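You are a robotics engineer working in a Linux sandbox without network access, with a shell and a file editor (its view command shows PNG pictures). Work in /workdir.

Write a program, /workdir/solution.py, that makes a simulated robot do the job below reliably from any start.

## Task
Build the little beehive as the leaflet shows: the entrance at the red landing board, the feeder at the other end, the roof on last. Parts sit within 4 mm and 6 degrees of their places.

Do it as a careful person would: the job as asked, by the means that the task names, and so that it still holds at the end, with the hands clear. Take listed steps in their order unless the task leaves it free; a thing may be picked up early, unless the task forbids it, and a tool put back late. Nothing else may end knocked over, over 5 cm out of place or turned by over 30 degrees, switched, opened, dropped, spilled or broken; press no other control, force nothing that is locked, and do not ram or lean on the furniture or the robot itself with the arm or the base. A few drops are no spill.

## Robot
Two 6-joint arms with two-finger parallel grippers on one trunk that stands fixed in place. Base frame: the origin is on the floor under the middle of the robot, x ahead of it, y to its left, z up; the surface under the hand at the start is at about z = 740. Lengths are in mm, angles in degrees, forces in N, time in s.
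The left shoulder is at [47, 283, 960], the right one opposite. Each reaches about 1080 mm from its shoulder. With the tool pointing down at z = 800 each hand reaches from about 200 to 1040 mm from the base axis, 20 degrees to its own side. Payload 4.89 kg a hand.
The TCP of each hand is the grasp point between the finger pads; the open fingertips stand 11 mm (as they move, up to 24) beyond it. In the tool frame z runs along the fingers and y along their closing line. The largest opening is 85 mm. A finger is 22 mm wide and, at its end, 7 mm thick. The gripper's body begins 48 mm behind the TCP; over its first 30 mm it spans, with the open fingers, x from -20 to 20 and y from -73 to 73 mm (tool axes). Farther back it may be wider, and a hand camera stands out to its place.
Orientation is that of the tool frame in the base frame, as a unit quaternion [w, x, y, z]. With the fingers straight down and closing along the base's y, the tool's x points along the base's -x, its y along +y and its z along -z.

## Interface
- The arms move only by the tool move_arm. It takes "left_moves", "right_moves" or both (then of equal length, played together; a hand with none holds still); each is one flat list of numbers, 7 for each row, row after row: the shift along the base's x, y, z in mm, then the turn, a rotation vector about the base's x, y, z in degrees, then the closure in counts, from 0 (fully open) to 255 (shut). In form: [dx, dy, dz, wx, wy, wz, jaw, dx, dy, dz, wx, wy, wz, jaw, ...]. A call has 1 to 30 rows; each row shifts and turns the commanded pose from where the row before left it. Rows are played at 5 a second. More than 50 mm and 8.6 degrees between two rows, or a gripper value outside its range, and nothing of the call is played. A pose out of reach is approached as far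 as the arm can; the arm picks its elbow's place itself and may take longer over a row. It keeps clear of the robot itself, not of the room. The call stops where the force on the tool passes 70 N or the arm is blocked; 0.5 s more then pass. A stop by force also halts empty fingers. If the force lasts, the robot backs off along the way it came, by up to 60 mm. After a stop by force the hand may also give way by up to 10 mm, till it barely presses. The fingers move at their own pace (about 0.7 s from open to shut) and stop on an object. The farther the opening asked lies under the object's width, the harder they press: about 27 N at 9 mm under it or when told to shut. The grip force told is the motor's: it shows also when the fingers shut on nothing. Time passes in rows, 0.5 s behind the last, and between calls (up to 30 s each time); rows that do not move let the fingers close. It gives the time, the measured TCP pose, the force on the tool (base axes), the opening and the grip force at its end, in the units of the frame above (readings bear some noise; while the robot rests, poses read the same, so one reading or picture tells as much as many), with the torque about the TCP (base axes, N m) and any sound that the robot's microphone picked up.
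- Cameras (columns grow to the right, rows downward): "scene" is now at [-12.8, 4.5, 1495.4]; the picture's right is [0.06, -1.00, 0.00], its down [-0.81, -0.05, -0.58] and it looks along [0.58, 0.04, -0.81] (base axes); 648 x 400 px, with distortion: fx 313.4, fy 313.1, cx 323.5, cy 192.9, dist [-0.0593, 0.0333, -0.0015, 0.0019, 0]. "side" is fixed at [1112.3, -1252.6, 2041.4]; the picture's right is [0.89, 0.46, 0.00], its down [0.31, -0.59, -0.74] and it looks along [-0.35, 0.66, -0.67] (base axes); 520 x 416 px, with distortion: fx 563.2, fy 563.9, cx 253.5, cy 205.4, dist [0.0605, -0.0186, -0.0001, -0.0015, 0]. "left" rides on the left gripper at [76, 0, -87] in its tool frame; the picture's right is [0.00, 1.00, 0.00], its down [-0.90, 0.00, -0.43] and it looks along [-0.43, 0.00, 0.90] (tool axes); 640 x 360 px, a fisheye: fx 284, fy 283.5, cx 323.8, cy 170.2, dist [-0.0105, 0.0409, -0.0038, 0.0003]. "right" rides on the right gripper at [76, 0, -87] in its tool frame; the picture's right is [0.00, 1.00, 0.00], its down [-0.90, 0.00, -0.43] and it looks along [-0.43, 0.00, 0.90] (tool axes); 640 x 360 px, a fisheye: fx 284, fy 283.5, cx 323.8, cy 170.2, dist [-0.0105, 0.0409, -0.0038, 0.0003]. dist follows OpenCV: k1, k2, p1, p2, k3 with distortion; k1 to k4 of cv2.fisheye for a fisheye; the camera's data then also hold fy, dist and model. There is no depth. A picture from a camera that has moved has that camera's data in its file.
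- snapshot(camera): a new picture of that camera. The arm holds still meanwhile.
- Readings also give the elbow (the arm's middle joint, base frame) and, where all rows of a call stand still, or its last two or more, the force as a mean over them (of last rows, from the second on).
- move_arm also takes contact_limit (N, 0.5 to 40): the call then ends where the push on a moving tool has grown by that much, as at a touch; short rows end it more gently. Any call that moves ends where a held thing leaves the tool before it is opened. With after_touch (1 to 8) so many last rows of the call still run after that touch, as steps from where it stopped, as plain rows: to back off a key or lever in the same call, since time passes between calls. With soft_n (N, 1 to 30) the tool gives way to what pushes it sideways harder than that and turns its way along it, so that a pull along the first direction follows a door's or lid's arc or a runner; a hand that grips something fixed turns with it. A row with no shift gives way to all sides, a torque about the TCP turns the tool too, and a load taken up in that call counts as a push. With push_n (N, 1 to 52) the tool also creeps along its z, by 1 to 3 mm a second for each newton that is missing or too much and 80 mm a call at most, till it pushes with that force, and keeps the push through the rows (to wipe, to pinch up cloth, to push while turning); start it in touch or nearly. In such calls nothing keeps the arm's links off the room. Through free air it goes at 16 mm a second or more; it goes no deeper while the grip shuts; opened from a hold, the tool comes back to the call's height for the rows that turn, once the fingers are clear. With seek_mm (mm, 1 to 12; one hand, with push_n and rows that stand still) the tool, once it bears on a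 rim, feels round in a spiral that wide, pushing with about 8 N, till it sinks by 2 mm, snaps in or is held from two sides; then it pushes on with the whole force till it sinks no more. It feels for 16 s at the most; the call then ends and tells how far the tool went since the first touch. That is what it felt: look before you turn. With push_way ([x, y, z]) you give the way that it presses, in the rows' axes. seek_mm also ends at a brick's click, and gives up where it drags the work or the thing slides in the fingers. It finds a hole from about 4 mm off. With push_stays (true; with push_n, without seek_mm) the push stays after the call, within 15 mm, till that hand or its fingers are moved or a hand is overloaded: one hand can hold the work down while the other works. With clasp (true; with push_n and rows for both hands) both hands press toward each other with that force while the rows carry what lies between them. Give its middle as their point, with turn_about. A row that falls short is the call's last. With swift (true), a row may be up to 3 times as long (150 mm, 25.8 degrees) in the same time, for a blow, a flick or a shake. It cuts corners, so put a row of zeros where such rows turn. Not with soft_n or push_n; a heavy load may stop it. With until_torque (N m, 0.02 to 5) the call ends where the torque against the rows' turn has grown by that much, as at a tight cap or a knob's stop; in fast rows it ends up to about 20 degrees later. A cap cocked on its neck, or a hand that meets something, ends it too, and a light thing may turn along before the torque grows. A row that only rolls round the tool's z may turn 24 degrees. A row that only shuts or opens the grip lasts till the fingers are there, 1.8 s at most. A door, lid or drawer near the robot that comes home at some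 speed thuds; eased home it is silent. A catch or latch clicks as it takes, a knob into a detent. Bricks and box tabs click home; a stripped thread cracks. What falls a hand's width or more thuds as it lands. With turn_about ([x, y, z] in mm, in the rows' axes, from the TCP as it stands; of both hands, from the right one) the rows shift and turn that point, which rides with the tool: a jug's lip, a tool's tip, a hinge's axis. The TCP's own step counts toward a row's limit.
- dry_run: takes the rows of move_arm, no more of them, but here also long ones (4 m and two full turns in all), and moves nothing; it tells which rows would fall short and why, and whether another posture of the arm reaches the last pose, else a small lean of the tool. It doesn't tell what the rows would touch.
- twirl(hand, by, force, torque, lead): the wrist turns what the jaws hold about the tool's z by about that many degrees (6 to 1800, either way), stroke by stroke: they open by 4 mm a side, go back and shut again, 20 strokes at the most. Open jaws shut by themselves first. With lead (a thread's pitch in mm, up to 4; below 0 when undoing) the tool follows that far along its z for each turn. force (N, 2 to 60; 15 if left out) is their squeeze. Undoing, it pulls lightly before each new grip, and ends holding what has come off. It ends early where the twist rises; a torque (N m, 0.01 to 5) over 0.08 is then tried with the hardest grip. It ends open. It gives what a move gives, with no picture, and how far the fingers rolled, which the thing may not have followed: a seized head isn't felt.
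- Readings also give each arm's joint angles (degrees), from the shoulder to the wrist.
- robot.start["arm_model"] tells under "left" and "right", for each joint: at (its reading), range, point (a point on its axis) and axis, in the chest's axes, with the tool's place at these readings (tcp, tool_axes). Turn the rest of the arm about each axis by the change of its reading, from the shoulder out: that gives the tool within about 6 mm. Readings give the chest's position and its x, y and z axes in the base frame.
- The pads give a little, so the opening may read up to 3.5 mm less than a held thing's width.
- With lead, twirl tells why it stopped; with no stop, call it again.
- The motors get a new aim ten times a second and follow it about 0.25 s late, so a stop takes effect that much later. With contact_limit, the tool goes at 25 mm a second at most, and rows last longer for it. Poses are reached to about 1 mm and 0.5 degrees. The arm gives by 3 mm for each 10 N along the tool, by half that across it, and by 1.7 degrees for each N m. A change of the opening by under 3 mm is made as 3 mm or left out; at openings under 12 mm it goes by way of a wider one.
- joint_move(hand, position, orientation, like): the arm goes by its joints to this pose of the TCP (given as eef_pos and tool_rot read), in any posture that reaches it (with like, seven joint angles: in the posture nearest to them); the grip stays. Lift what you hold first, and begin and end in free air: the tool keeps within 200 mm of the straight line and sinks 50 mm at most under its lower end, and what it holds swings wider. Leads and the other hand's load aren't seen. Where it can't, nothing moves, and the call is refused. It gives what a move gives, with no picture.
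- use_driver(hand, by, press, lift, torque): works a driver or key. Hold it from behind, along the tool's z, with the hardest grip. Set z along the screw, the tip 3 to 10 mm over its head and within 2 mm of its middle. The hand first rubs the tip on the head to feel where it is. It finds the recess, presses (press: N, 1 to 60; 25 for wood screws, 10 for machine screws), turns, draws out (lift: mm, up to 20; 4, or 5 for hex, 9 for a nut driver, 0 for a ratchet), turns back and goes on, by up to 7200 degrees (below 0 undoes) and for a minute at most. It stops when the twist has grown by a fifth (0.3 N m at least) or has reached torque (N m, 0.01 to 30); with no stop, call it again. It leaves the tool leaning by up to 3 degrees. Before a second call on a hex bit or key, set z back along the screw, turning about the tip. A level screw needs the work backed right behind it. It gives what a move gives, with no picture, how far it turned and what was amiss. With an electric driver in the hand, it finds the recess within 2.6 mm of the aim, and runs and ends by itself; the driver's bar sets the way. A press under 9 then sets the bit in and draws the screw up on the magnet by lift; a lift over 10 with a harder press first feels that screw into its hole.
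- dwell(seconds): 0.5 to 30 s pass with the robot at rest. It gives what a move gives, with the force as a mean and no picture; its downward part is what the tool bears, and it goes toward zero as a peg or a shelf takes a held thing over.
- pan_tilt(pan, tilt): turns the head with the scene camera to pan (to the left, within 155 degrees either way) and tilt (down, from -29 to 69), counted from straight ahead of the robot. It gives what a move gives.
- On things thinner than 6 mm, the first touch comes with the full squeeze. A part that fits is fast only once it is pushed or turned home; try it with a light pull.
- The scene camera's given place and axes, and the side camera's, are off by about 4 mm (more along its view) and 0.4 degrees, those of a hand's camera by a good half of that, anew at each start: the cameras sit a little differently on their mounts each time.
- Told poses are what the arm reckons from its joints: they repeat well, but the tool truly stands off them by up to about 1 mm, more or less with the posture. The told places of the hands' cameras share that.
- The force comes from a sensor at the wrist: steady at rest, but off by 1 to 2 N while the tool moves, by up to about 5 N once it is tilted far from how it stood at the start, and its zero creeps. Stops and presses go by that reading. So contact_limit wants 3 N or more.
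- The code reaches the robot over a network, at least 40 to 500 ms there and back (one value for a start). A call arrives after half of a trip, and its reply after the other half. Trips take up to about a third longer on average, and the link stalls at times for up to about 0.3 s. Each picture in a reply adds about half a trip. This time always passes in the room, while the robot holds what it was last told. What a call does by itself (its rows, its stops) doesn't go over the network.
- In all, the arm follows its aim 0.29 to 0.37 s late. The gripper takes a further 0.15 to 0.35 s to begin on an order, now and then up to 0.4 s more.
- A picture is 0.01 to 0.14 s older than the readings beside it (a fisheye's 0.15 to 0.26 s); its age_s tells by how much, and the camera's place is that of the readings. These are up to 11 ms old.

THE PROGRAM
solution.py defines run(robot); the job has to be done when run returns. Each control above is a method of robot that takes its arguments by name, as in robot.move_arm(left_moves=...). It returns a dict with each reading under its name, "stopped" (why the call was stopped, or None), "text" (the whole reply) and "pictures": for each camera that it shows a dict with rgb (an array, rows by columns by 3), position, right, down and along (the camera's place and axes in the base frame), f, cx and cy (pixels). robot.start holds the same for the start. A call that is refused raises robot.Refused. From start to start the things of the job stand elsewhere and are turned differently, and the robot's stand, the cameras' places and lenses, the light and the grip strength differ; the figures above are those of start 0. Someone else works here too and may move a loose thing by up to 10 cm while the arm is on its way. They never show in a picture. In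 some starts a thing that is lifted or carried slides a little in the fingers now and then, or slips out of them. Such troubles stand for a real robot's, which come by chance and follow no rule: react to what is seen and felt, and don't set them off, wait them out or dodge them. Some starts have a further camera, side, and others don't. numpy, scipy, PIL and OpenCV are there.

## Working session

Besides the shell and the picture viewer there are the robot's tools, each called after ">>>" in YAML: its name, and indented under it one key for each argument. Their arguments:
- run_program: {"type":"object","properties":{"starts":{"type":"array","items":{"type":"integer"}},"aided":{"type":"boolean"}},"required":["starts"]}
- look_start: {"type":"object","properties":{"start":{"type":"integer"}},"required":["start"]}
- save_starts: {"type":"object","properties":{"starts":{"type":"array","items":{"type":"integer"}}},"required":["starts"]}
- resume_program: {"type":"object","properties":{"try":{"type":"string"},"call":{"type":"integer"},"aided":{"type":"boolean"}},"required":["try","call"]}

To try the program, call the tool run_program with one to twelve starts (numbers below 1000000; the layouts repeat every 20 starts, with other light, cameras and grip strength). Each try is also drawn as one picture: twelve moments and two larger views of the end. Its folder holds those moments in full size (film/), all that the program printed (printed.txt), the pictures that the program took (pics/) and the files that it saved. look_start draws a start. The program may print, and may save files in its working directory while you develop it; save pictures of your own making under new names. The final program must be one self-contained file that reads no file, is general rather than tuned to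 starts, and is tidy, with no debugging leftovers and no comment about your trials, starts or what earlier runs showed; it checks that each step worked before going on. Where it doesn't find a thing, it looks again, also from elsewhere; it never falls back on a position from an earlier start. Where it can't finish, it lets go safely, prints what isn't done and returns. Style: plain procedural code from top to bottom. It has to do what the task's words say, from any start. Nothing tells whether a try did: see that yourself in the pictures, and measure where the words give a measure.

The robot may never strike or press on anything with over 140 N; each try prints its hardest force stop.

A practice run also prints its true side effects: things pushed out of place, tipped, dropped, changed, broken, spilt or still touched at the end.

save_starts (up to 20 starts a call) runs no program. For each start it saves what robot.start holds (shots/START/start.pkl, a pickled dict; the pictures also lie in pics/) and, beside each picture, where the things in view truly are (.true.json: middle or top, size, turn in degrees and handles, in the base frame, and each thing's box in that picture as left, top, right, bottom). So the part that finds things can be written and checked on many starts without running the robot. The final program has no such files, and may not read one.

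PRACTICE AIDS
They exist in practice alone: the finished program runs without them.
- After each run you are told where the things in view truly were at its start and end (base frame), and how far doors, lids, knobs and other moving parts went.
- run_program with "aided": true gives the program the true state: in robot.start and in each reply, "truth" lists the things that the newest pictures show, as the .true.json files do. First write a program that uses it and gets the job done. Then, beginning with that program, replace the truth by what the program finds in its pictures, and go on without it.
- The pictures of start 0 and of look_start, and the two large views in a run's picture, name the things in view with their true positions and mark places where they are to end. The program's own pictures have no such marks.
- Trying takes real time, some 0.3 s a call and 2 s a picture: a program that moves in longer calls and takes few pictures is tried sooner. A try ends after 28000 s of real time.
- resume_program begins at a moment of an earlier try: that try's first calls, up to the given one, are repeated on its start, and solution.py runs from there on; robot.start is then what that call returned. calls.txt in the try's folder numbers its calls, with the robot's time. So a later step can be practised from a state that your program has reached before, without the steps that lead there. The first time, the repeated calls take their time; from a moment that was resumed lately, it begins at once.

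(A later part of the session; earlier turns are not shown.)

```bash
cd /workdir; wc -l src/*.py; cat src/00_head.py src/10_geometry.py src/20_models.py src/30_camera.py
```

```text
   12 src/00_head.py
  148 src/10_geometry.py
   98 src/20_models.py
   62 src/30_camera.py
  165 src/40_fit.py
  108 src/50_find.py
  135 src/55_identify.py
  225 src/60_motion.py
  115 src/70_plan.py
  171 src/75_survey.py
  259 src/80_job.py
 1498 total
"""Builds the little beehive of the leaflet.

The robot surveys the bench with its hand cameras, calibrates them on the floor board and
then fits the parts in the leaflet's order. Each part is found by its colour and outline,
measured again in the fingers, lowered under a force limit and checked in a picture.
Poses are 4 x 4 matrices in the base frame; lengths are in mm, angles in degrees.
"""
import cv2
import numpy as np
from scipy.spatial.transform import Rotation, Slerp


# ---------------------------------------------------------------- geometry

def vec(*values):
    return np.array(values, float)


def unit(v):
    return v / np.linalg.norm(v)


def shift(x=0.0, y=0.0, z=0.0):
    pose = np.eye(4)
    pose[:3, 3] = x, y, z
    return pose


def turn(x=0.0, y=0.0, z=0.0):
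    """The pose that turns by this rotation vector, in degrees."""
    pose = np.eye(4)
    pose[:3, :3] = cv2.Rodrigues(np.radians(vec(x, y, z)))[0]
    return pose


def inv(pose):
    return np.linalg.inv(pose)


def apply(pose, points):
    return np.asarray(points, float) @ pose[:3, :3].T + pose[:3, 3]


def nudge(step):
    """The pose of a small step: three shifts in mm, three turns in degrees."""
    return shift(*step[:3]) @ turn(*step[3:])


def step_of(pose):
    return np.r_[pose[:3, 3], Rotation.from_matrix(pose[:3, :3]).as_rotvec(degrees=True)]


def distance(pose, other):
    return np.linalg.norm(pose[:3, 3] - other[:3, 3])


def yaw_of(pose):
    return np.degrees(np.arctan2(pose[1, 0], pose[0, 0]))


def lean_of(pose):
    return np.degrees(np.arccos(np.clip(pose[2, 2], -1, 1)))


def upright(pose):
    return shift(*pose[:3, 3]) @ turn(z=yaw_of(pose))


def wrap(angle):
    return (angle + 180) % 360 - 180


def box(x0, x1, y0, y1, z0, z1):
    return [sorted((x0, x1)), sorted((y0, y1)), sorted((z0, z1))]


def slab(width, depth, z0, z1, x=0.0, y=0.0):
    return box(x - width / 2, x + width / 2, y - depth / 2, y + depth / 2, z0, z1)


def depth_outside(boxes, points):
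    """How far each point lies from the nearest box; below 0 inside one."""
    gap = np.maximum(boxes[:, :, 0] - points[:, None], points[:, None] - boxes[:, :, 1])
    return (np.linalg.norm(np.maximum(gap, 0), axis=2) + np.minimum(gap.max(2), 0)).min(1)


def first_hit(boxes, starts, rays):
    """How far each ray goes until it enters a box; infinite if it meets none."""
    rays = np.where(np.abs(rays) < 1e-9, 1e-9, rays)[..., None, :]
    near = (boxes[:, :, 0] + 0.1 - starts[..., None, :]) / rays
    far = (boxes[:, :, 1] - 0.1 - starts[..., None, :]) / rays
    enter = np.maximum(np.minimum(near, far).max(-1), 0)
    return np.where(enter < np.maximum(near, far).min(-1), enter, np.inf).min(-1)


def separation(pose, boxes, other_pose, other_boxes, sweep):
    """The least gap between two sets of boxes while the first moves by the sweep; below 0 if they overlap."""
    own, other = pose[:3, :3].T, other_pose[:3, :3].T
    axes = np.vstack([own, other, np.cross(np.vstack([own, sweep])[:, None], np.vstack([own, other])).reshape(-1, 3)])
    length = np.linalg.norm(axes, axis=1)
    axes = (axes[length > 0.02] / length[length > 0.02, None]).T
    middles = (apply(pose, boxes.mean(2)) + sweep / 2) @ axes
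    radii = np.ptp(boxes, axis=2) @ np.abs(own @ axes) / 2 + np.abs(sweep @ axes) / 2
    other_middles = apply(other_pose, other_boxes.mean(2)) @ axes
    other_radii = np.ptp(other_boxes, axis=2) @ np.abs(other @ axes) / 2
    return (np.abs(middles[:, None] - other_middles) - radii[:, None] - other_radii).max(2).min()


def line(a, b, spacing=2.5):
    """Rows of point and direction along a straight edge."""
    a, b = vec(*a), vec(*b)
    length = np.linalg.norm(b - a)
    count = int(np.clip(round(length / spacing), 1, 8 + length / 8))
    along = (np.arange(count) + 0.5) / count
    if length > 6:
        along = (1 + along * (length - 2)) / length
    return np.c_[a + along[:, None] * (b - a), np.tile((b - a) / length, (count, 1))]


def outline(width, depth, z, x=0.0, y=0.0, spacing=2.5):
    corners = [(x + i * width / 2, y + j * depth / 2, z) for i, j in ((1, 1), (-1, 1), (-1, -1), (1, -1))]
    return np.vstack([line(corners[i - 1], corners[i], spacing) for i in range(4)])


def circle(radius, z, x=0.0, y=0.0):
    a = np.linspace(0, 2 * np.pi, int(8 + 2 * radius), endpoint=False)
    return np.c_[x + radius * np.cos(a), y + radius * np.sin(a), z + 0 * a, -np.sin(a), np.cos(a), 0 * a]


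def box_edges(boxes):
    """Samples of the convex edges of a union of boxes."""
    found = []
    for limits in boxes:
        for axis in range(3):
            a, b = (axis + 1) % 3, (axis + 2) % 3
            for i, j in ((0, 0), (0, 1), (1, 0), (1, 1)):
                ends = limits.T.copy()
                ends[:, a], ends[:, b] = limits[a, i], limits[b, j]
                edge = line(*ends)
                filled = 0
                for da, db in ((1, 1), (1, -1), (-1, 1), (-1, -1)):
                    probe = edge[:, :3].copy()
                    probe[:, a] += 0.2 * da
                    probe[:, b] += 0.2 * db
                    filled = filled + (depth_outside(boxes, probe) <= 0)
                found.append(edge[filled == 1])
    return np.vstack(found)


def disc(radius, z0, z1):
    """Boxes that together come close to an upright cylinder."""
    return [slab(2 * radius * a, 2 * radius * b, z0, z1) for a, b in ((0.97, 0.45), (0.77, 0.77), (0.45, 0.97))]


def shape(boxes, marks=(), plain=()):
    """A model: boxes with their edges, further edges (marks), and boxes without edges (plain)."""
    edges = [box_edges(np.array(boxes, float))] if len(boxes) else []
    return {"boxes": np.array(list(boxes) + list(plain), float), "edges": np.vstack([np.zeros((0, 6))] + edges + list(marks))}


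# ---------------------------------------------------------------- the kit and the hand
# The hive's frame lies on the floor board, midway between the mortises, x toward the entrance.
# Each part's frame lies at the middle of its foot, x along its length and z up.

FLOOR_HEIGHT = 24.0
HALF_LENGTH, HALF_WIDTH = 118.0, 67.0  # from the hive's middle to a post's
WALL_HEIGHT = 110.0
NOTCHES = (-90.0, -54.0, -18.0, 18.0, 54.0, 90.0)
NOTCH_DEPTH = 9.5
CORNERS = ((1, 1), (-1, 1), (-1, -1), (1, -1))
MORTISES = [outline(14.6, 14.6, 0, i * HALF_LENGTH, j * HALF_WIDTH, 1.5) for i, j in CORNERS]

RAILS = [box(s * 20, s * 32, -15, -11, 0, 32) for s in (-1, 1)] + [box(s * 26, s * 32, -11, -5, 0, 32) for s in (-1, 1)]
POST_SLOTS = (-33.0, -91.0, -149.0, -207.0)  # from the slide's holder

MODELS = {
    "floor": shape([], MORTISES + [outline(305.5, 174, 0, 14.75), outline(26.5, 169, 0, 153.1)],
                   [slab(305.5, 174, -FLOOR_HEIGHT, 0, 14.75)]),
    "landing board": shape([slab(26.5, 169, -1, 0)]),
    "post": shape([box(-8, 14, -8, 14, 0, 110), box(-14, -8, 5.5, 14, 0, 110), box(5.5, 14, -14, -8, 0, 110),
                   box(-14, -5.5, -14, -5.5, 0, 110)], plain=[slab(14, 14, -16, 0), slab(7, 7, 110, 119)]),
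    "post's ends": shape([slab(14, 14, -16, 0)], [circle(4, 119)], [slab(28, 28, 0, 110)]),
    "side wall": shape([slab(219, 10, 0, WALL_HEIGHT - NOTCH_DEPTH)]
                       + [slab(18.3, 10, 0, WALL_HEIGHT, x) for x in (-72, -36, 0, 36, 72)]
                       + [box(s * 98.8, s * 109.5, -5, 5, 0, WALL_HEIGHT) for s in (-1, 1)]),
    "plain wall": shape([slab(117, 10, 0, WALL_HEIGHT)]),
    "entrance wall": shape([slab(117, 10, 11, WALL_HEIGHT)]
                           + [box(s * 17, s * 58.5, -5, 5, 0, 11) for s in (-1, 1)] + RAILS),
    "rails": shape(RAILS, plain=[slab(117, 10, 0, WALL_HEIGHT)]),
    "slide": shape([slab(50, 4.5, 0, 46), box(-7, 7, -19.5, -2, 26.5, 46)]),
    "feeder": shape([slab(102, 3, 0, 94, 0, s * 10.5) for s in (-1, 1)] + [slab(3, 24, 0, 94, s * 49.5) for s in (-1, 1)]
                    + [slab(102, 24, 0, 3)] + [box(s * 51, s * 72, -8, 8, 85, 94) for s in (-1, 1)]),
    "frame": shape([slab(144, 16, 83, 92)],
                   plain=[slab(102, 12, 0, 6), slab(89, 2, 6, 83)] + [slab(7, 15, 6, 83, s * 47.5) for s in (-1, 1)]),
    "crown board": shape([slab(264, 162, 0, 8)] + [slab(264, 8, 8, 24, 0, s * 77) for s in (-1, 1)]
                         + [slab(8, 162, 8, 24, s * 128) for s in (-1, 1)]
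                         + [slab(14, 146, 8, 24, s * 52) for s in (-1, 1)], [circle(15.2, 8)]),
    "cork": shape([], [circle(18.9, 21.2), circle(18.9, 8.8)], disc(18, 9, 21) + disc(14, 0, 9)),
    "roof": shape([slab(281.5, 179.5, 0, 36.5), slab(120, 20, 36.5, 58.5)]),
    "post rack": shape([box(s * 3, s * 11, -24, 24, 0, 20) for s in (-1, 1)],
                       [outline(14.6, 14.6, 0, x, 0, 1.5) for x in POST_SLOTS] + [outline(261, 48, 0, -102.5)],
                       [slab(261, 48, -18, 0, -102.5)]),
    "rack": shape([]),
    "leaflet": shape([slab(421, 2, 0, 297)]),
    "leaflet's foot": shape([], [line((-210, -1, 0), (210, -1, 0))], [slab(421, 2, 0, 30)]),
    "shoulder": shape([], plain=[box(-200, 60, -60, 60, -60, 250)]),
    "table": shape([], plain=[slab(3000, 3000, -40, 0)]),
}

# For each kind of part: how many there are, its colour, the heights of its foot over the table in its rack
# or standing free, and the rack's boxes around it.
KINDS = {
    "post": (4, "wood", (18,), []),
    "plain wall": (1, "yellow", (8,), [slab(140, 46, -8, 0)] + [slab(16, 28, 0, 32, s * 47) for s in (-1, 1)]),
    "entrance wall": (1, "yellow", (8,), [slab(140, 46, -8, 0)] + [slab(16, 28, 0, 32, s * 47) for s in (-1, 1)]),
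    "side wall": (2, "blue", (8,), [slab(278, 46, -8, 0)] + [slab(16, 28, 0, 32, s * 98) for s in (-1, 1)]),
    "frame": (5, "wood", (14,), [slab(10, 108, -14, 91, s * 67) for s in (-1, 1)]),
    "feeder": (1, "green", (12, 0), []),
    "crown board": (1, "wood", (0,), []),
    "roof": (1, "grey", (0,), []),
    "cork": (1, "wood", (0,), []),
    "slide": (1, "red", (18,), []),
}

# Turns, across and along the part, by which it may lean or lie.
TILTS = {"post": ((25, 0), (78, 0), (90, 0), (102, 0)), "side wall": ((12, 0), (28, 0), (70, 0), (90, 0), (110, 0)),
         "plain wall": ((12, 0), (28, 0), (0, 14), (0, 28)), "slide": ((56.6, 0), (38, 0), (20, 0))}

HAND_BODY = ([box(-20, 20, -40, 40, -95, -54), box(-57, -30, -20, 20, -114, -70)] + disc(40, -200, -82)
             + disc(55, -300, -190))
HAND_CAMERA = [box(58, 94, -16, 16, -106, -72), box(30, 70, -12, 12, -114, -94)]


def tip_reach(opening):
    """How far the fingertips stand beyond the TCP at this opening."""
    swing = 5.8 + opening / 2
    return -32.6 + np.sqrt(57.0 ** 2 - (swing - 12.0) ** 2)


def finger_boxes(opening):
    half, tip = opening / 2, tip_reach(opening)
    boxes = []
    for s in (-1, 1):
        boxes += [box(-11, 11, s * half, s * (half + 7.5), tip - 37.5, tip),
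                  box(-11, 11, s * half, s * (half + 14), tip - 50, tip - 6.5),
                  box(-14, 14, s * half, s * (half + 32), tip - 55, tip - 36)]
        for part in np.linspace(0, 0.75, 4):
            inner = max(half * (1 - part - 0.25), min(half, 8))
            outer = (half + 32) + (part + 0.25) * (max(half + 32, 66) - half - 32)
            low = tip - 52
            boxes.append(box(-20, 20, s * inner, s * outer, low + (-75 - low) * (part + 0.25), low + (-75 - low) * part))
    return boxes


def hand_boxes(opening):
    return np.array(finger_boxes(opening) + HAND_BODY + HAND_CAMERA, float)


# ---------------------------------------------------------------- cameras

CAMERA_ON_TOOL = shift(75.7, 0, -87) @ turn(z=90) @ turn(x=-25.5)
MOUNT = {"left": np.eye(4), "right": np.eye(4), "scene": np.eye(4)}  # corrections of the told camera poses
GAINS = {"left": np.ones(3), "right": np.ones(3), "scene": np.ones(3)}  # corrections of the cameras' colour casts


def make_view(camera, picture, tcp=None, opening=85.0):
    """A picture made ready for measuring. A hand camera is placed by its tool, whose position is tcp."""
    axes = np.array([picture["right"], picture["down"], picture["along"]], float).T
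    told, tool = shift(*picture["position"]), None
    told[:3, :3] = Rotation.from_matrix(axes).as_matrix()
    if tcp is not None:
        tool = told @ inv(CAMERA_ON_TOOL)
        tool[:3, 3] = tcp
        told = tool @ CAMERA_ON_TOOL
    rgb = cv2.GaussianBlur(picture["rgb"].astype(np.float32) / 255, (0, 0), 0.7)
    return {"camera": camera, "told": told, "tool": tool, "opening": opening, "rgb": rgb,
            "lab": cv2.cvtColor(rgb, cv2.COLOR_RGB2Lab) * np.float32([1, 1.3, 1.3]),
            "focal": vec(picture["f"], picture.get("fy", picture["f"])),
            "centre": vec(picture["cx"], picture["cy"]),
            "dist": vec(*picture["dist"]), "fisheye": picture["model"] == "fisheye"}


def eye_of(view):
    return view["told"] @ MOUNT[view["camera"]]


def to_pixels(view, points):
    """The pixels of points given in the camera's own frame."""
    k = view["dist"]
    if view["fisheye"]:
        radius = np.hypot(points[..., 0], points[..., 1]) + 1e-9
        angle = np.arctan2(radius, points[..., 2])
        a2 = np.minimum(angle, 1.5) ** 2
        flat = points[..., :2] * (angle * (1 + a2 * (k[0] + a2 * (k[1] + a2 * (k[2] + a2 * k[3])))) / radius)[..., None]
    else:
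        x, y = (points[..., i] / np.maximum(points[..., 2], 1.0) for i in (0, 1))
        r2 = np.minimum(x * x + y * y, 3.0)
        radial = 1 + r2 * (k[0] + r2 * (k[1] + r2 * k[4]))
        flat = np.stack([x * radial + 2 * k[2] * x * y + k[3] * (r2 + 2 * x * x),
                         y * radial + 2 * k[3] * x * y + k[2] * (r2 + 2 * y * y)], -1)
    return flat * view["focal"] + view["centre"]


def project(view, points):
    return to_pixels(view, apply(inv(eye_of(view)), points))


def in_picture(view, pixels, margin=4):
    size = vec(*view["rgb"].shape[1::-1])
    inside = ((pixels > margin) & (pixels < size - 1 - margin)).all(-1)
    if view["fisheye"]:
        inside &= np.linalg.norm(pixels - view["centre"], axis=-1) < 1.06 * view["focal"][0]
    return inside


def sample(image, pixels):
    maps = pixels.astype(np.float32)
    return cv2.remap(image, maps[..., 0], maps[..., 1], cv2.INTER_LINEAR)
```

```bash
cd /workdir; cat src/40_fit.py src/50_find.py src/55_identify.py
```

```text
# ---------------------------------------------------------------- fitting models to the edges in pictures
# A thing is a dict with its kind, its model and its pose; while "hand" is set, the pose is in that tool's frame.

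def make_thing(kind, pose):
    return {"kind": kind, "model": MODELS[kind], "pose": pose, "hand": None}


def pose_in(view, thing):
    return view["tool"] @ thing["pose"] if thing["hand"] else thing["pose"]


def hidden(view, points, things):
    """Which points the things or the hand's own fingers hide in this view."""
    eye = eye_of(view)[:3, 3]
    solids = [(pose_in(view, t), t["model"]["boxes"]) for t in things if t["hand"] in (None, view["camera"])]
    if view["tool"] is not None:
        fingers = np.array(finger_boxes(view["opening"]) + HAND_BODY[:1] + HAND_BODY[2:5], float)
        solids.append((view["tool"], fingers + vec(-0.7, 0.7)))
    length = np.linalg.norm(points - eye, axis=1)
    rays, covered = (points - eye) / length[:, None], np.zeros(len(points), bool)
    for pose, boxes in solids:
        start, turned = apply(inv(pose), eye), rays @ pose[:3, :3]
        bounds = np.array([[boxes[:, :, 0].min(0), boxes[:, :, 1].max(0)]]).transpose(0, 2, 1)
        near = ~covered & (first_hit(bounds, start, turned) < length)
        covered[near] = first_hit(boxes, start, turned[near]) < length[near]
    return covered


def edge_profiles(view, thing, others, reach):
    """The thing's visible edge samples, with the picture's edge strength across each of them."""
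    pose, edges = pose_in(view, thing), thing["model"]["edges"]
    points = apply(pose, edges[:, :3])
    pixels = project(view, points)
    along = project(view, points + edges[:, 3:] @ pose[:3, :3].T) - pixels
    scale = view["focal"][0] / np.linalg.norm(points - eye_of(view)[:3, 3], axis=1)
    keep = in_picture(view, pixels) & (np.linalg.norm(along, axis=1) > 0.25 * scale)
    keep[keep] = ~hidden(view, points[keep], [thing] + [t for t in others if t is not thing])
    if keep.sum() < 3:
        return None
    pixels, along = pixels[keep], along[keep] / np.linalg.norm(along[keep], axis=1, keepdims=True)
    normal = along[:, ::-1] * vec(-1, 1)
    across = np.arange(-reach - 1, reach + 1.1, 0.5)
    track = pixels[:, None] + across[None, :, None] * normal[:, None]
    colours = sum(sample(view["lab"], track + slip * along[:, None]) for slip in (-1.5, 0, 1.5)) / 3
    strength = np.linalg.norm(colours[:, 2:] - colours[:, :-2], axis=2)
    return {"view": view, "thing": thing, "local": edges[keep, :3], "index": np.flatnonzero(keep), "pixels": pixels,
            "normal": normal, "across": across[1:-1], "strength": strength, "scale": scale[keep]}


def edge_peaks(seen):
    """The sub-pixel places and the weights of the maxima of edge strength."""
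    strength = seen["strength"]
    before, middle, after = strength[:, :-2], strength[:, 1:-1], strength[:, 2:]
    is_peak = (middle > before) & (middle >= after)
    bend = np.minimum(before - 2 * middle + after, -1e-6)
    seen["place"] = seen["across"][1:-1] + np.where(is_peak, 0.25 * (before - after) / bend, 0)
    seen["weight"] = is_peak * middle ** 2 / (middle ** 2 + 2.0 ** 2) * middle / (middle + 4)


def edge_offsets(seen, pose, eye):
    pixels = to_pixels(seen["view"], apply(inv(eye) @ pose, seen["local"]))
    return ((pixels - seen["pixels"]) * seen["normal"]).sum(1)


def offset_slopes(seen, pivot=None):
    """How the edge samples move across their edges for a step of the thing about a pivot, or else of the camera."""
    pose, eye = pose_in(seen["view"], seen["thing"]), eye_of(seen["view"])
    steps = [nudge(0.05 * row) for row in np.eye(6)]
    if pivot is None:
        return np.stack([edge_offsets(seen, pose, eye @ s) for s in steps], 1) / 0.05
    return np.stack([edge_offsets(seen, pose @ pivot @ s @ inv(pivot), eye) for s in steps], 1) / 0.05


def pull(seen, offsets, width):
    """For each sample, the way to its likeliest edge and the trust in it."""
    miss = seen["place"] - offsets[:, None]
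    liking = seen["weight"] * np.exp(-0.5 * (miss / width) ** 2)
    best = liking.argmax(1)[:, None]
    return np.take_along_axis(miss, best, 1)[:, 0], np.take_along_axis(liking, best, 1)[:, 0]


def search_step(seens, spread, pivot):
    """The step, within about the spread, that lays the most samples on edges."""
    rng = np.random.default_rng(1)
    slopes = np.vstack([offset_slopes(s, pivot) for s in seens])
    place, weight = (np.vstack([s[key] for s in seens]) for key in ("place", "weight"))
    chosen = rng.permutation(len(slopes))[:500]
    slopes, place, weight = slopes[chosen], place[chosen], weight[chosen]
    across = seens[0]["across"]
    steps, rows = np.zeros((1, 6)), np.arange(len(slopes))
    for width, size, count in ((2.0, 1.0, 3000), (1.5, 0.3, 1500), (1.0, 0.12, 1000), (0.8, 0.05, 600)):
        table = (weight[:, None] * np.exp(-0.5 * ((place[:, None] - across[None, :, None]) / width) ** 2)).max(2)
        table[:, [0, -1]] = 0
        steps = np.vstack([steps, steps[rng.integers(len(steps), size=count)] + rng.normal(size=(count, 6)) * spread * size])
        cells = np.clip(np.rint((steps @ slopes.T - across[0]) * 2).astype(int), 0, len(across) - 1)
        score = table[rows, cells].mean(1) - 0.004 * ((steps / spread) ** 2).sum(1)
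        steps = steps[np.argsort(-score)[:max(1, count // 60)]]
    return steps[0]


def gather(views, thing, others, reach):
    seens = [s for s in (edge_profiles(view, thing, others, reach) for view in views) if s]
    for seen in seens:
        edge_peaks(seen)
    return seens


def fit(thing, views, spread, others=(), pivot=np.eye(4), search=True):
    """Moves the thing's pose onto the edges in the views. The spread tells how far off it may be, along and
    about the axes of the pivot, a frame on the thing. Gives for each visible sample how well it lies on an edge."""
    spread = np.maximum(vec(*spread), 1e-3)
    first = thing["pose"] @ pivot
    seens = gather(views, thing, others, 4)
    if seens and search:
        slopes = np.vstack([offset_slopes(s, pivot) for s in seens])
        reach = int(np.clip(2.5 * np.percentile(np.linalg.norm(slopes * spread, axis=1), 90), 4, 40))
        thing["pose"] = first @ nudge(search_step(gather(views, thing, others, reach), spread, pivot)) @ inv(pivot)
    for width in (1.5, 1.0, 0.8):
        seens = gather(views, thing, others, 4)
        if not seens:
            return np.zeros(1)
        slopes = [offset_slopes(s, pivot) for s in seens]
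        step, so_far = np.zeros(6), step_of(inv(first) @ thing["pose"] @ pivot)
        for _ in range(5):
            lhs, rhs = np.diag(spread ** -2), -(so_far + step) / spread ** 2
            for seen, slope in zip(seens, slopes):
                miss, trust = pull(seen, slope @ step, width)
                lhs, rhs = lhs + (slope.T * trust) @ slope, rhs + (slope.T * trust) @ miss
            step = step + np.linalg.solve(lhs, rhs)
        thing["pose"] = thing["pose"] @ pivot @ nudge(step) @ inv(pivot)
    return np.concatenate([pull(s, slope @ step, 0.8)[1] for s, slope in zip(seens, slopes)])


def calibrate(views, things, others=()):
    """Fits the things' poses and the hand cameras' mounts together."""
    hands = sorted({view["camera"] for view in views})
    spread = np.r_[np.tile([5, 5, 5, 0.5, 0.5, 0.5], len(hands)), np.tile([10, 10, 10, 0.05, 0.05, 5], len(things)),
                   np.tile([0.3, 0.3, 0.3, 0.02, 0.02, 0.02], len(views))]
    slack = np.zeros((len(views), 6))  # each view's own error
    for width in (3.0, 2.0, 1.5, 1.0, 0.8, 0.8):
        terms = []
        for v, view in enumerate(views):
            for t, thing in enumerate(things):
                for seen in gather([view], thing, list(things) + list(others), 8):
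                    slope = np.zeros((len(seen["local"]), len(spread) // 6, 6))
                    slope[:, hands.index(view["camera"])] = slope[:, v - len(views)] = offset_slopes(seen)
                    slope[:, len(hands) + t] = offset_slopes(seen, np.eye(4))
                    terms.append((seen, slope.reshape(len(slope), -1)))
        so_far = np.r_[np.ravel([step_of(MOUNT[h]) for h in hands]), np.zeros(6 * (len(things) + len(views)))]
        step = np.r_[np.zeros(6 * (len(hands) + len(things))), slack.ravel()]
        for _ in range(5):
            lhs, rhs = np.diag(spread ** -2), -(so_far + step) / spread ** 2
            for seen, slope in terms:
                miss, trust = pull(seen, slope @ step, width)
                lhs, rhs = lhs + (slope.T * trust) @ slope, rhs + (slope.T * trust) @ miss
            step = step + np.linalg.solve(lhs, rhs)
        steps = step.reshape(-1, 6)
        slack = steps[-len(views):]
        for hand, change in zip(hands, steps):
            MOUNT[hand] = MOUNT[hand] @ nudge(change)
        for thing, change in zip(things, steps[len(hands):]):
            thing["pose"] = thing["pose"] @ nudge(change)
    return slack


# ---------------------------------------------------------------- finding things by colour

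COLOURS = {  # ranges of hue, saturation and value; further ranges are for glare and for shade
    "red": [((-20, 14), (0.52, 2), (0.12, 2))],
    "wood": [((21, 42), (0.28, 0.76), (0.3, 2)), ((21, 62), (0.08, 0.5), (0.9, 2)), ((30, 42), (0.45, 0.76), (0.14, 2))],
    "yellow": [((38.5, 62), (0.55, 2), (0.3, 2)), ((44, 64), (0.33, 2), (0.88, 2)), ((37, 62), (0.74, 2), (0.14, 2))],
    "green": [((95, 165), (0.39, 2), (0.08, 2)), ((106, 165), (0.28, 2), (0.08, 2))],
    "blue": [((180, 230), (0.24, 2), (0.12, 2))],
    "grey": [((-90, 400), (-1, 0.3), (0.3, 2))],
    "white": [((-90, 400), (-1, 0.22), (0.3, 2))],
}
FLOOR_COLOUR = vec(0.71, 0.52, 0.32)
CELL = 2.5  # the pitch of the search grid


def colour_mask(view, colour):
    """For each pixel, from 0 to 1, how well it has this colour."""
    if colour not in view:
        hsv = cv2.cvtColor(view["rgb"] * np.float32(GAINS[view["camera"]]), cv2.COLOR_RGB2HSV)
        hsv[..., 0] = (hsv[..., 0] + 60) % 360 - 60
        within = [np.minimum(hsv - r[:, 0], r[:, 1] - hsv) / np.float32([4, 0.08, 0.1]) for r in np.float32(COLOURS[colour])]
        view[colour] = np.clip(0.5 + np.min(within, 3).max(0), 0, 1)
    return view[colour]


def clear_mask(view):
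    """1 for the pixels that show the room, 0 for the lens's border and the hand's own fingers."""
    if "clear" not in view:
        rows, columns = np.indices(view["rgb"].shape[:2])
        view["clear"] = in_picture(view, np.stack([columns, rows], -1), 1).astype(np.float32)
        if view["tool"] is not None:
            for limits in finger_boxes(view["opening"]) + HAND_BODY[:1]:
                pixels = project(view, apply(view["tool"], box_edges(np.array([limits]) + vec(-2, 2))[:, :3]))
                cv2.fillConvexPoly(view["clear"], cv2.convexHull(pixels.astype(np.int32)), 0)
    return view["clear"]


def balance_colours(views, floor):
    """Sets the gains of the views' camera so that the floor board has its own colour and is not darker."""
    points, colours = apply(floor["pose"], outline(160, 80, 0)[:, :3]), []
    for view in views:
        pixels = project(view, points)[None]
        colours.extend(sample(view["rgb"], pixels)[sample(clear_mask(view), pixels) > 0.9])
    if colours:
        gains = FLOOR_COLOUR / np.maximum(np.median(colours, 0), 0.05)
        GAINS[views[0]["camera"]] = gains / min(1, gains.mean())


def level_maps(views, colour, xs, ys, z):
    """Three maps of a level grid, as means over the views: the colour's share, and the edges' doubled direction."""
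    grid = np.stack(np.broadcast_arrays(xs[:, None], ys, z), -1)
    total, count = np.zeros((3,) + grid.shape[:2], np.float32), 0.7
    for view in views:
        pixels = project(view, grid)
        clear = cv2.erode(sample(clear_mask(view), pixels), None)
        lab = sample(view["lab"], pixels)
        dx, dy = (cv2.Sobel(lab, -1, *order, scale=0.25) for order in ((0, 1), (1, 0)))
        xx, yy, xy = (np.einsum("ijk,ijk->ij", a, b) for a, b in ((dx, dx), (dy, dy), (dx, dy)))
        weight = clear / (xx + yy + 8.0 ** 2)
        total += clear * sample(colour_mask(view, colour), pixels), weight * (yy - xx), weight * -2 * xy
        count = count + clear
    return total / count


def top_template(model, rest):
    """Points on the upper faces of a model in this resting pose, and samples of its upper edges."""
    size, up, rng = np.abs(model["boxes"]).max() * 1.5, rest[2, :3], np.random.default_rng(1)
    points = np.c_[rng.uniform(-size, size, (20000, 2)), np.full(20000, 500.0)]
    points[:, 2] -= first_hit(model["boxes"], apply(inv(rest), points), -up)
    lowest = points[:, 2].max() - 30
    edges = model["edges"][np.isinf(first_hit(model["boxes"] + vec(-0.5, 0.5), model["edges"][:, :3] + 2 * up, up))]
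    edges = np.c_[apply(rest, edges[:, :3]), edges[:, 3:] @ rest[:3, :3].T]
    edges = edges[(edges[:, 2] > lowest) & (np.abs(edges[:, 5]) < 0.7)]
    return points[points[:, 2] > lowest][:40], rng.permutation(edges)[:80]


def proposals(views, model, colour, rest, area, count):
    """The poses within the area, turned about z from the resting pose, that best suit the colour and the outline."""
    inner, edges = top_template(model, rest)
    points = np.vstack([inner, edges[:, :3]])
    radius = np.hypot(points[:, 0], points[:, 1]).max()
    border = int(radius / CELL) + 2
    xs, ys = (np.arange(low - border * CELL, high + border * CELL, CELL) for low, high in area[:2])
    levels, level = np.unique(np.round((points[:, 2] - points[:, 2].max()) / 6), return_inverse=True)
    maps = np.stack([level_maps(views, colour, xs, ys, area[2] + points[level == i, 2].mean()) for i in range(len(levels))], 1)
    stride, margin = (1, 7) if radius < 100 else (2, 21)
    likely = cv2.dilate((maps[0].max(0) > 0.45).astype(np.uint8), np.ones((margin, margin)))
    i, j = border + stride * np.array(np.nonzero(likely[border:-border:stride, border:-border:stride]))
    shares, cosines, sines = maps.reshape(3, -1)
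    yaws = np.arange(0, 360, min(10, 220 / radius))
    scores = np.zeros((len(yaws), len(i)))
    for row, yaw in zip(scores, yaws):
        cells = np.rint(apply(turn(z=yaw), points)[:, :2] / CELL).astype(int)
        cells = (level * len(xs) + cells[:, 0]) * len(ys) + cells[:, 1]
        share = shares[(i * len(ys) + j)[:, None] + cells[:len(inner)]].mean(1)
        cells = (i * len(ys) + j)[share > 0.3, None] + cells[len(inner):]
        doubled = 2 * (np.arctan2(edges[:, 4], edges[:, 3]) + np.radians(yaw))
        row[share > 0.3] = share[share > 0.3] * (cosines[cells] @ np.cos(doubled) + sines[cells] @ np.sin(doubled)) / len(edges)
    best, found = scores.max(0), []
    while len(found) < count and len(best) and best.max() > 0.04:
        k = best.argmax()
        place = shift(xs[i[k]], ys[j[k]], area[2]) @ turn(z=yaws[scores[:, k].argmax()])
        found.append((best[k], place @ rest))
        local = apply(inv(place), np.c_[xs[i], ys[j], 0 * i])
        best[(np.abs(local[:, :2]) < np.abs(points[:, :2]).max(0) + 12).all(1)] = 0
    return found


def centre_of(model):
    return (model["boxes"][:, :, 0].min(0) + model["boxes"][:, :, 1].max(0)) / 2


def middle_of(thing):
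    return apply(thing["pose"], centre_of(thing["model"]))


def corners_of(boxes):
    return np.vstack([boxes[:, (0, 1, 2), (i, j, k)] for i in (0, 1) for j in (0, 1) for k in (0, 1)])


def lying(kind, attitude):
    """The pose in which a part with this attitude just touches the table."""
    return shift(z=-apply(attitude, corners_of(MODELS[kind]["boxes"]))[:, 2].min()) @ attitude


def colour_share(thing, colour, views, others):
    """How much of what the views show of the thing's faces has its colour."""
    boxes, rng = thing["model"]["boxes"], np.random.default_rng(1)
    if thing["kind"] in ("frame", "roof"):
        boxes = boxes[:1]
    chosen = rng.choice(boxes, 150, p=np.ptp(boxes, axis=2).prod(1) / np.ptp(boxes, axis=2).prod(1).sum())
    inside = rng.uniform(chosen[:, :, 0], chosen[:, :, 1])
    if thing["kind"] == "roof":
        inside[:, 2] = boxes[0, 2, 1] - 1
    total, count = 0.0, 5.0
    for view in views:
        points = apply(pose_in(view, thing), inside)
        pixels = project(view, points)[None]
        shown = sample(clear_mask(view), pixels)[0] > 0.9
        shown[shown] = ~hidden(view, points[shown], [t for t in others if t is not thing and t["kind"] != "table"])
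        total, count = total + sample(colour_mask(view, colour), pixels)[0, shown].sum(), count + shown.sum()
    return total / count


def level_spread(kind, shifts, height, lean, yaw):
    return shifts, shifts, height, lean, lean, 0.01 if kind == "cork" else yaw


def measure(thing, views, spread, others):
    """Fits a thing that stands on the bench; the spread is along and about level axes. Gives its support."""
    pivot = inv(thing["pose"]) @ shift(*middle_of(thing)) @ turn(z=yaw_of(thing["pose"]))
    support = fit(thing, views, spread, others, pivot)
    share = colour_share(thing, KINDS[thing["kind"]][1], views, others)
    thing["match"] = support.mean() * min(1.0, share / 0.6) * min(1.0, len(support) / 20)
    return support


def nearest_views(views, point, count):
    """The views that show this point from closest by."""
    def remoteness(view):
        shown = sample(clear_mask(view), project(view, point)[None, None])[0, 0]
        return np.linalg.norm(eye_of(view)[:3, 3] - point) + 500 * (1 - shown)
    return sorted(views, key=remoteness)[:count]


def evidence_for(detail, pose, views, others):
    """How much more edge the views show of this detail of a part than chance would give."""
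    return (fit(make_thing(detail, pose), views, (0.5, 0.5, 0.5, 0, 0, 0), others, search=False) - 0.27).sum()


def identify(kind, pose, views, others, fallen=False):
    """The part at about this pose, turned as the views show it: a post by its grooves and its ends, an end wall by
    its rails. A part that has fallen may lean any way."""
    spread = level_spread(kind, 2, 3, 5, 4) if fallen or kind == "slide" else level_spread(kind, 2, 1.5, 0.3, 3)
    variants = [make_thing(kind, pose @ turn(z=yaw)) for yaw in ((0, 90, 180, 270) if kind == "post" else (0,))]
    thing = max(variants, key=lambda variant: (measure(variant, views, spread, others) - 0.27).sum())
    if kind == "post" and lean_of(thing["pose"]) > 45:
        end_for_end = shift(z=WALL_HEIGHT) @ turn(*(180 * unit(vec(1, 1, 0))))
        thing["pose"] = max(thing["pose"], thing["pose"] @ end_for_end,
                            key=lambda pose: evidence_for("post's ends", pose, views, others))
    if kind in ("plain wall", "entrance wall"):
        poses = [thing["pose"] @ turn(z=yaw) for yaw in (0, 180)]
        evidence = [evidence_for("rails", pose, views, others) for pose in poses]
        thing.update(make_thing("entrance wall" if max(evidence) > 25 else "plain wall", poses[np.argmax(evidence)]))
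    return thing


def overlaps(thing, others):
    boxes = thing["model"]["boxes"]
    return any(separation(thing["pose"], boxes, other["pose"], other["model"]["boxes"], np.zeros(3))
               < (-12 if other["kind"] in ("leaflet", "table") else -4)
               for other in others if not other["hand"] and other["kind"] not in ("rack", "post rack"))


def rests_of(kind, fallen):
    """The poses in which a part may stand or lie, and after a fall also lean, on the table or on something low."""
    rests = [shift(z=height) for height in KINDS[kind][2]]
    if fallen or kind == "slide":
        rests += [shift(z=height) @ lying(kind, turn(*tilt))
                  for tilt in TILTS.get(kind, ()) for height in ((0, 11, 22) if fallen else (0,))]
    return rests


def find(kind, views, area, others, count=1, fallen=False):
    """Up to so many parts of a kind in the area that are none of the other things."""
    sought = "plain wall" if kind == "entrance wall" else kind
    candidates = []
    for rest in rests_of(sought, fallen):
        poses = [pose for _, pose in proposals(views, MODELS[sought], KINDS[kind][1], rest, area, count + 6)]
        for pose in [pose for pose in poses if not overlaps(make_thing(sought, pose), others)][:count + 1]:
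            nearest = nearest_views(views, apply(pose, centre_of(MODELS[kind])), 5)
            candidates.append(identify(sought, pose, nearest, others, fallen))
    found = []
    for thing in sorted(candidates, key=lambda thing: -thing["match"]):
        if thing["kind"] == kind and thing["match"] > 0.25 and not overlaps(thing, list(others) + found):
            found.append(thing)
    return found[:count]


def find_leaflet(views, area, others):
    """The leaflet, which leans back from the robot, as a list of one or none."""
    found = []
    for _, pose in proposals(views, MODELS["leaflet's foot"], "white", shift(z=3) @ turn(x=-30), area, 5):
        leaflet = make_thing("leaflet", upright(pose) @ turn(z=180 * (pose[:2, 1] @ pose[:2, 3] < 0)) @ turn(x=-30))
        support = fit(leaflet, views, (8, 3, 2, 1, 0.1, 1), others).mean()
        found.append(dict(leaflet, match=support * colour_share(leaflet, "white", views, others)))
    return [leaflet for leaflet in sorted(found, key=lambda leaflet: -leaflet["match"])[:1] if leaflet["match"] > 0.15]


def racks_of(parts, table):
    """The racks, as boxes around the parts that stand in them."""
    return [dict(make_thing("rack", upright(part["pose"])), model=shape([], plain=KINDS[part["kind"]][3])) for part in parts
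            if KINDS[part["kind"]][3] and abs(part["pose"][2, 3] - table - KINDS[part["kind"]][2][0]) < 4]


def find_post_rack(posts, views, others):
    """The rack of the posts, with the slide's holder at one end, as a list of one or none."""
    racks = [make_thing("post rack", upright(post["pose"]) @ shift(-x)) for post in posts[:1] for x in POST_SLOTS]
    for rack in racks:
        rack["match"] = fit(rack, nearest_views(views, rack["pose"][:3, 3], 5), (1, 1, 0.5, 0.01, 0.01, 1), others).mean()
    return sorted(racks, key=lambda rack: -rack["match"])[:1]
```

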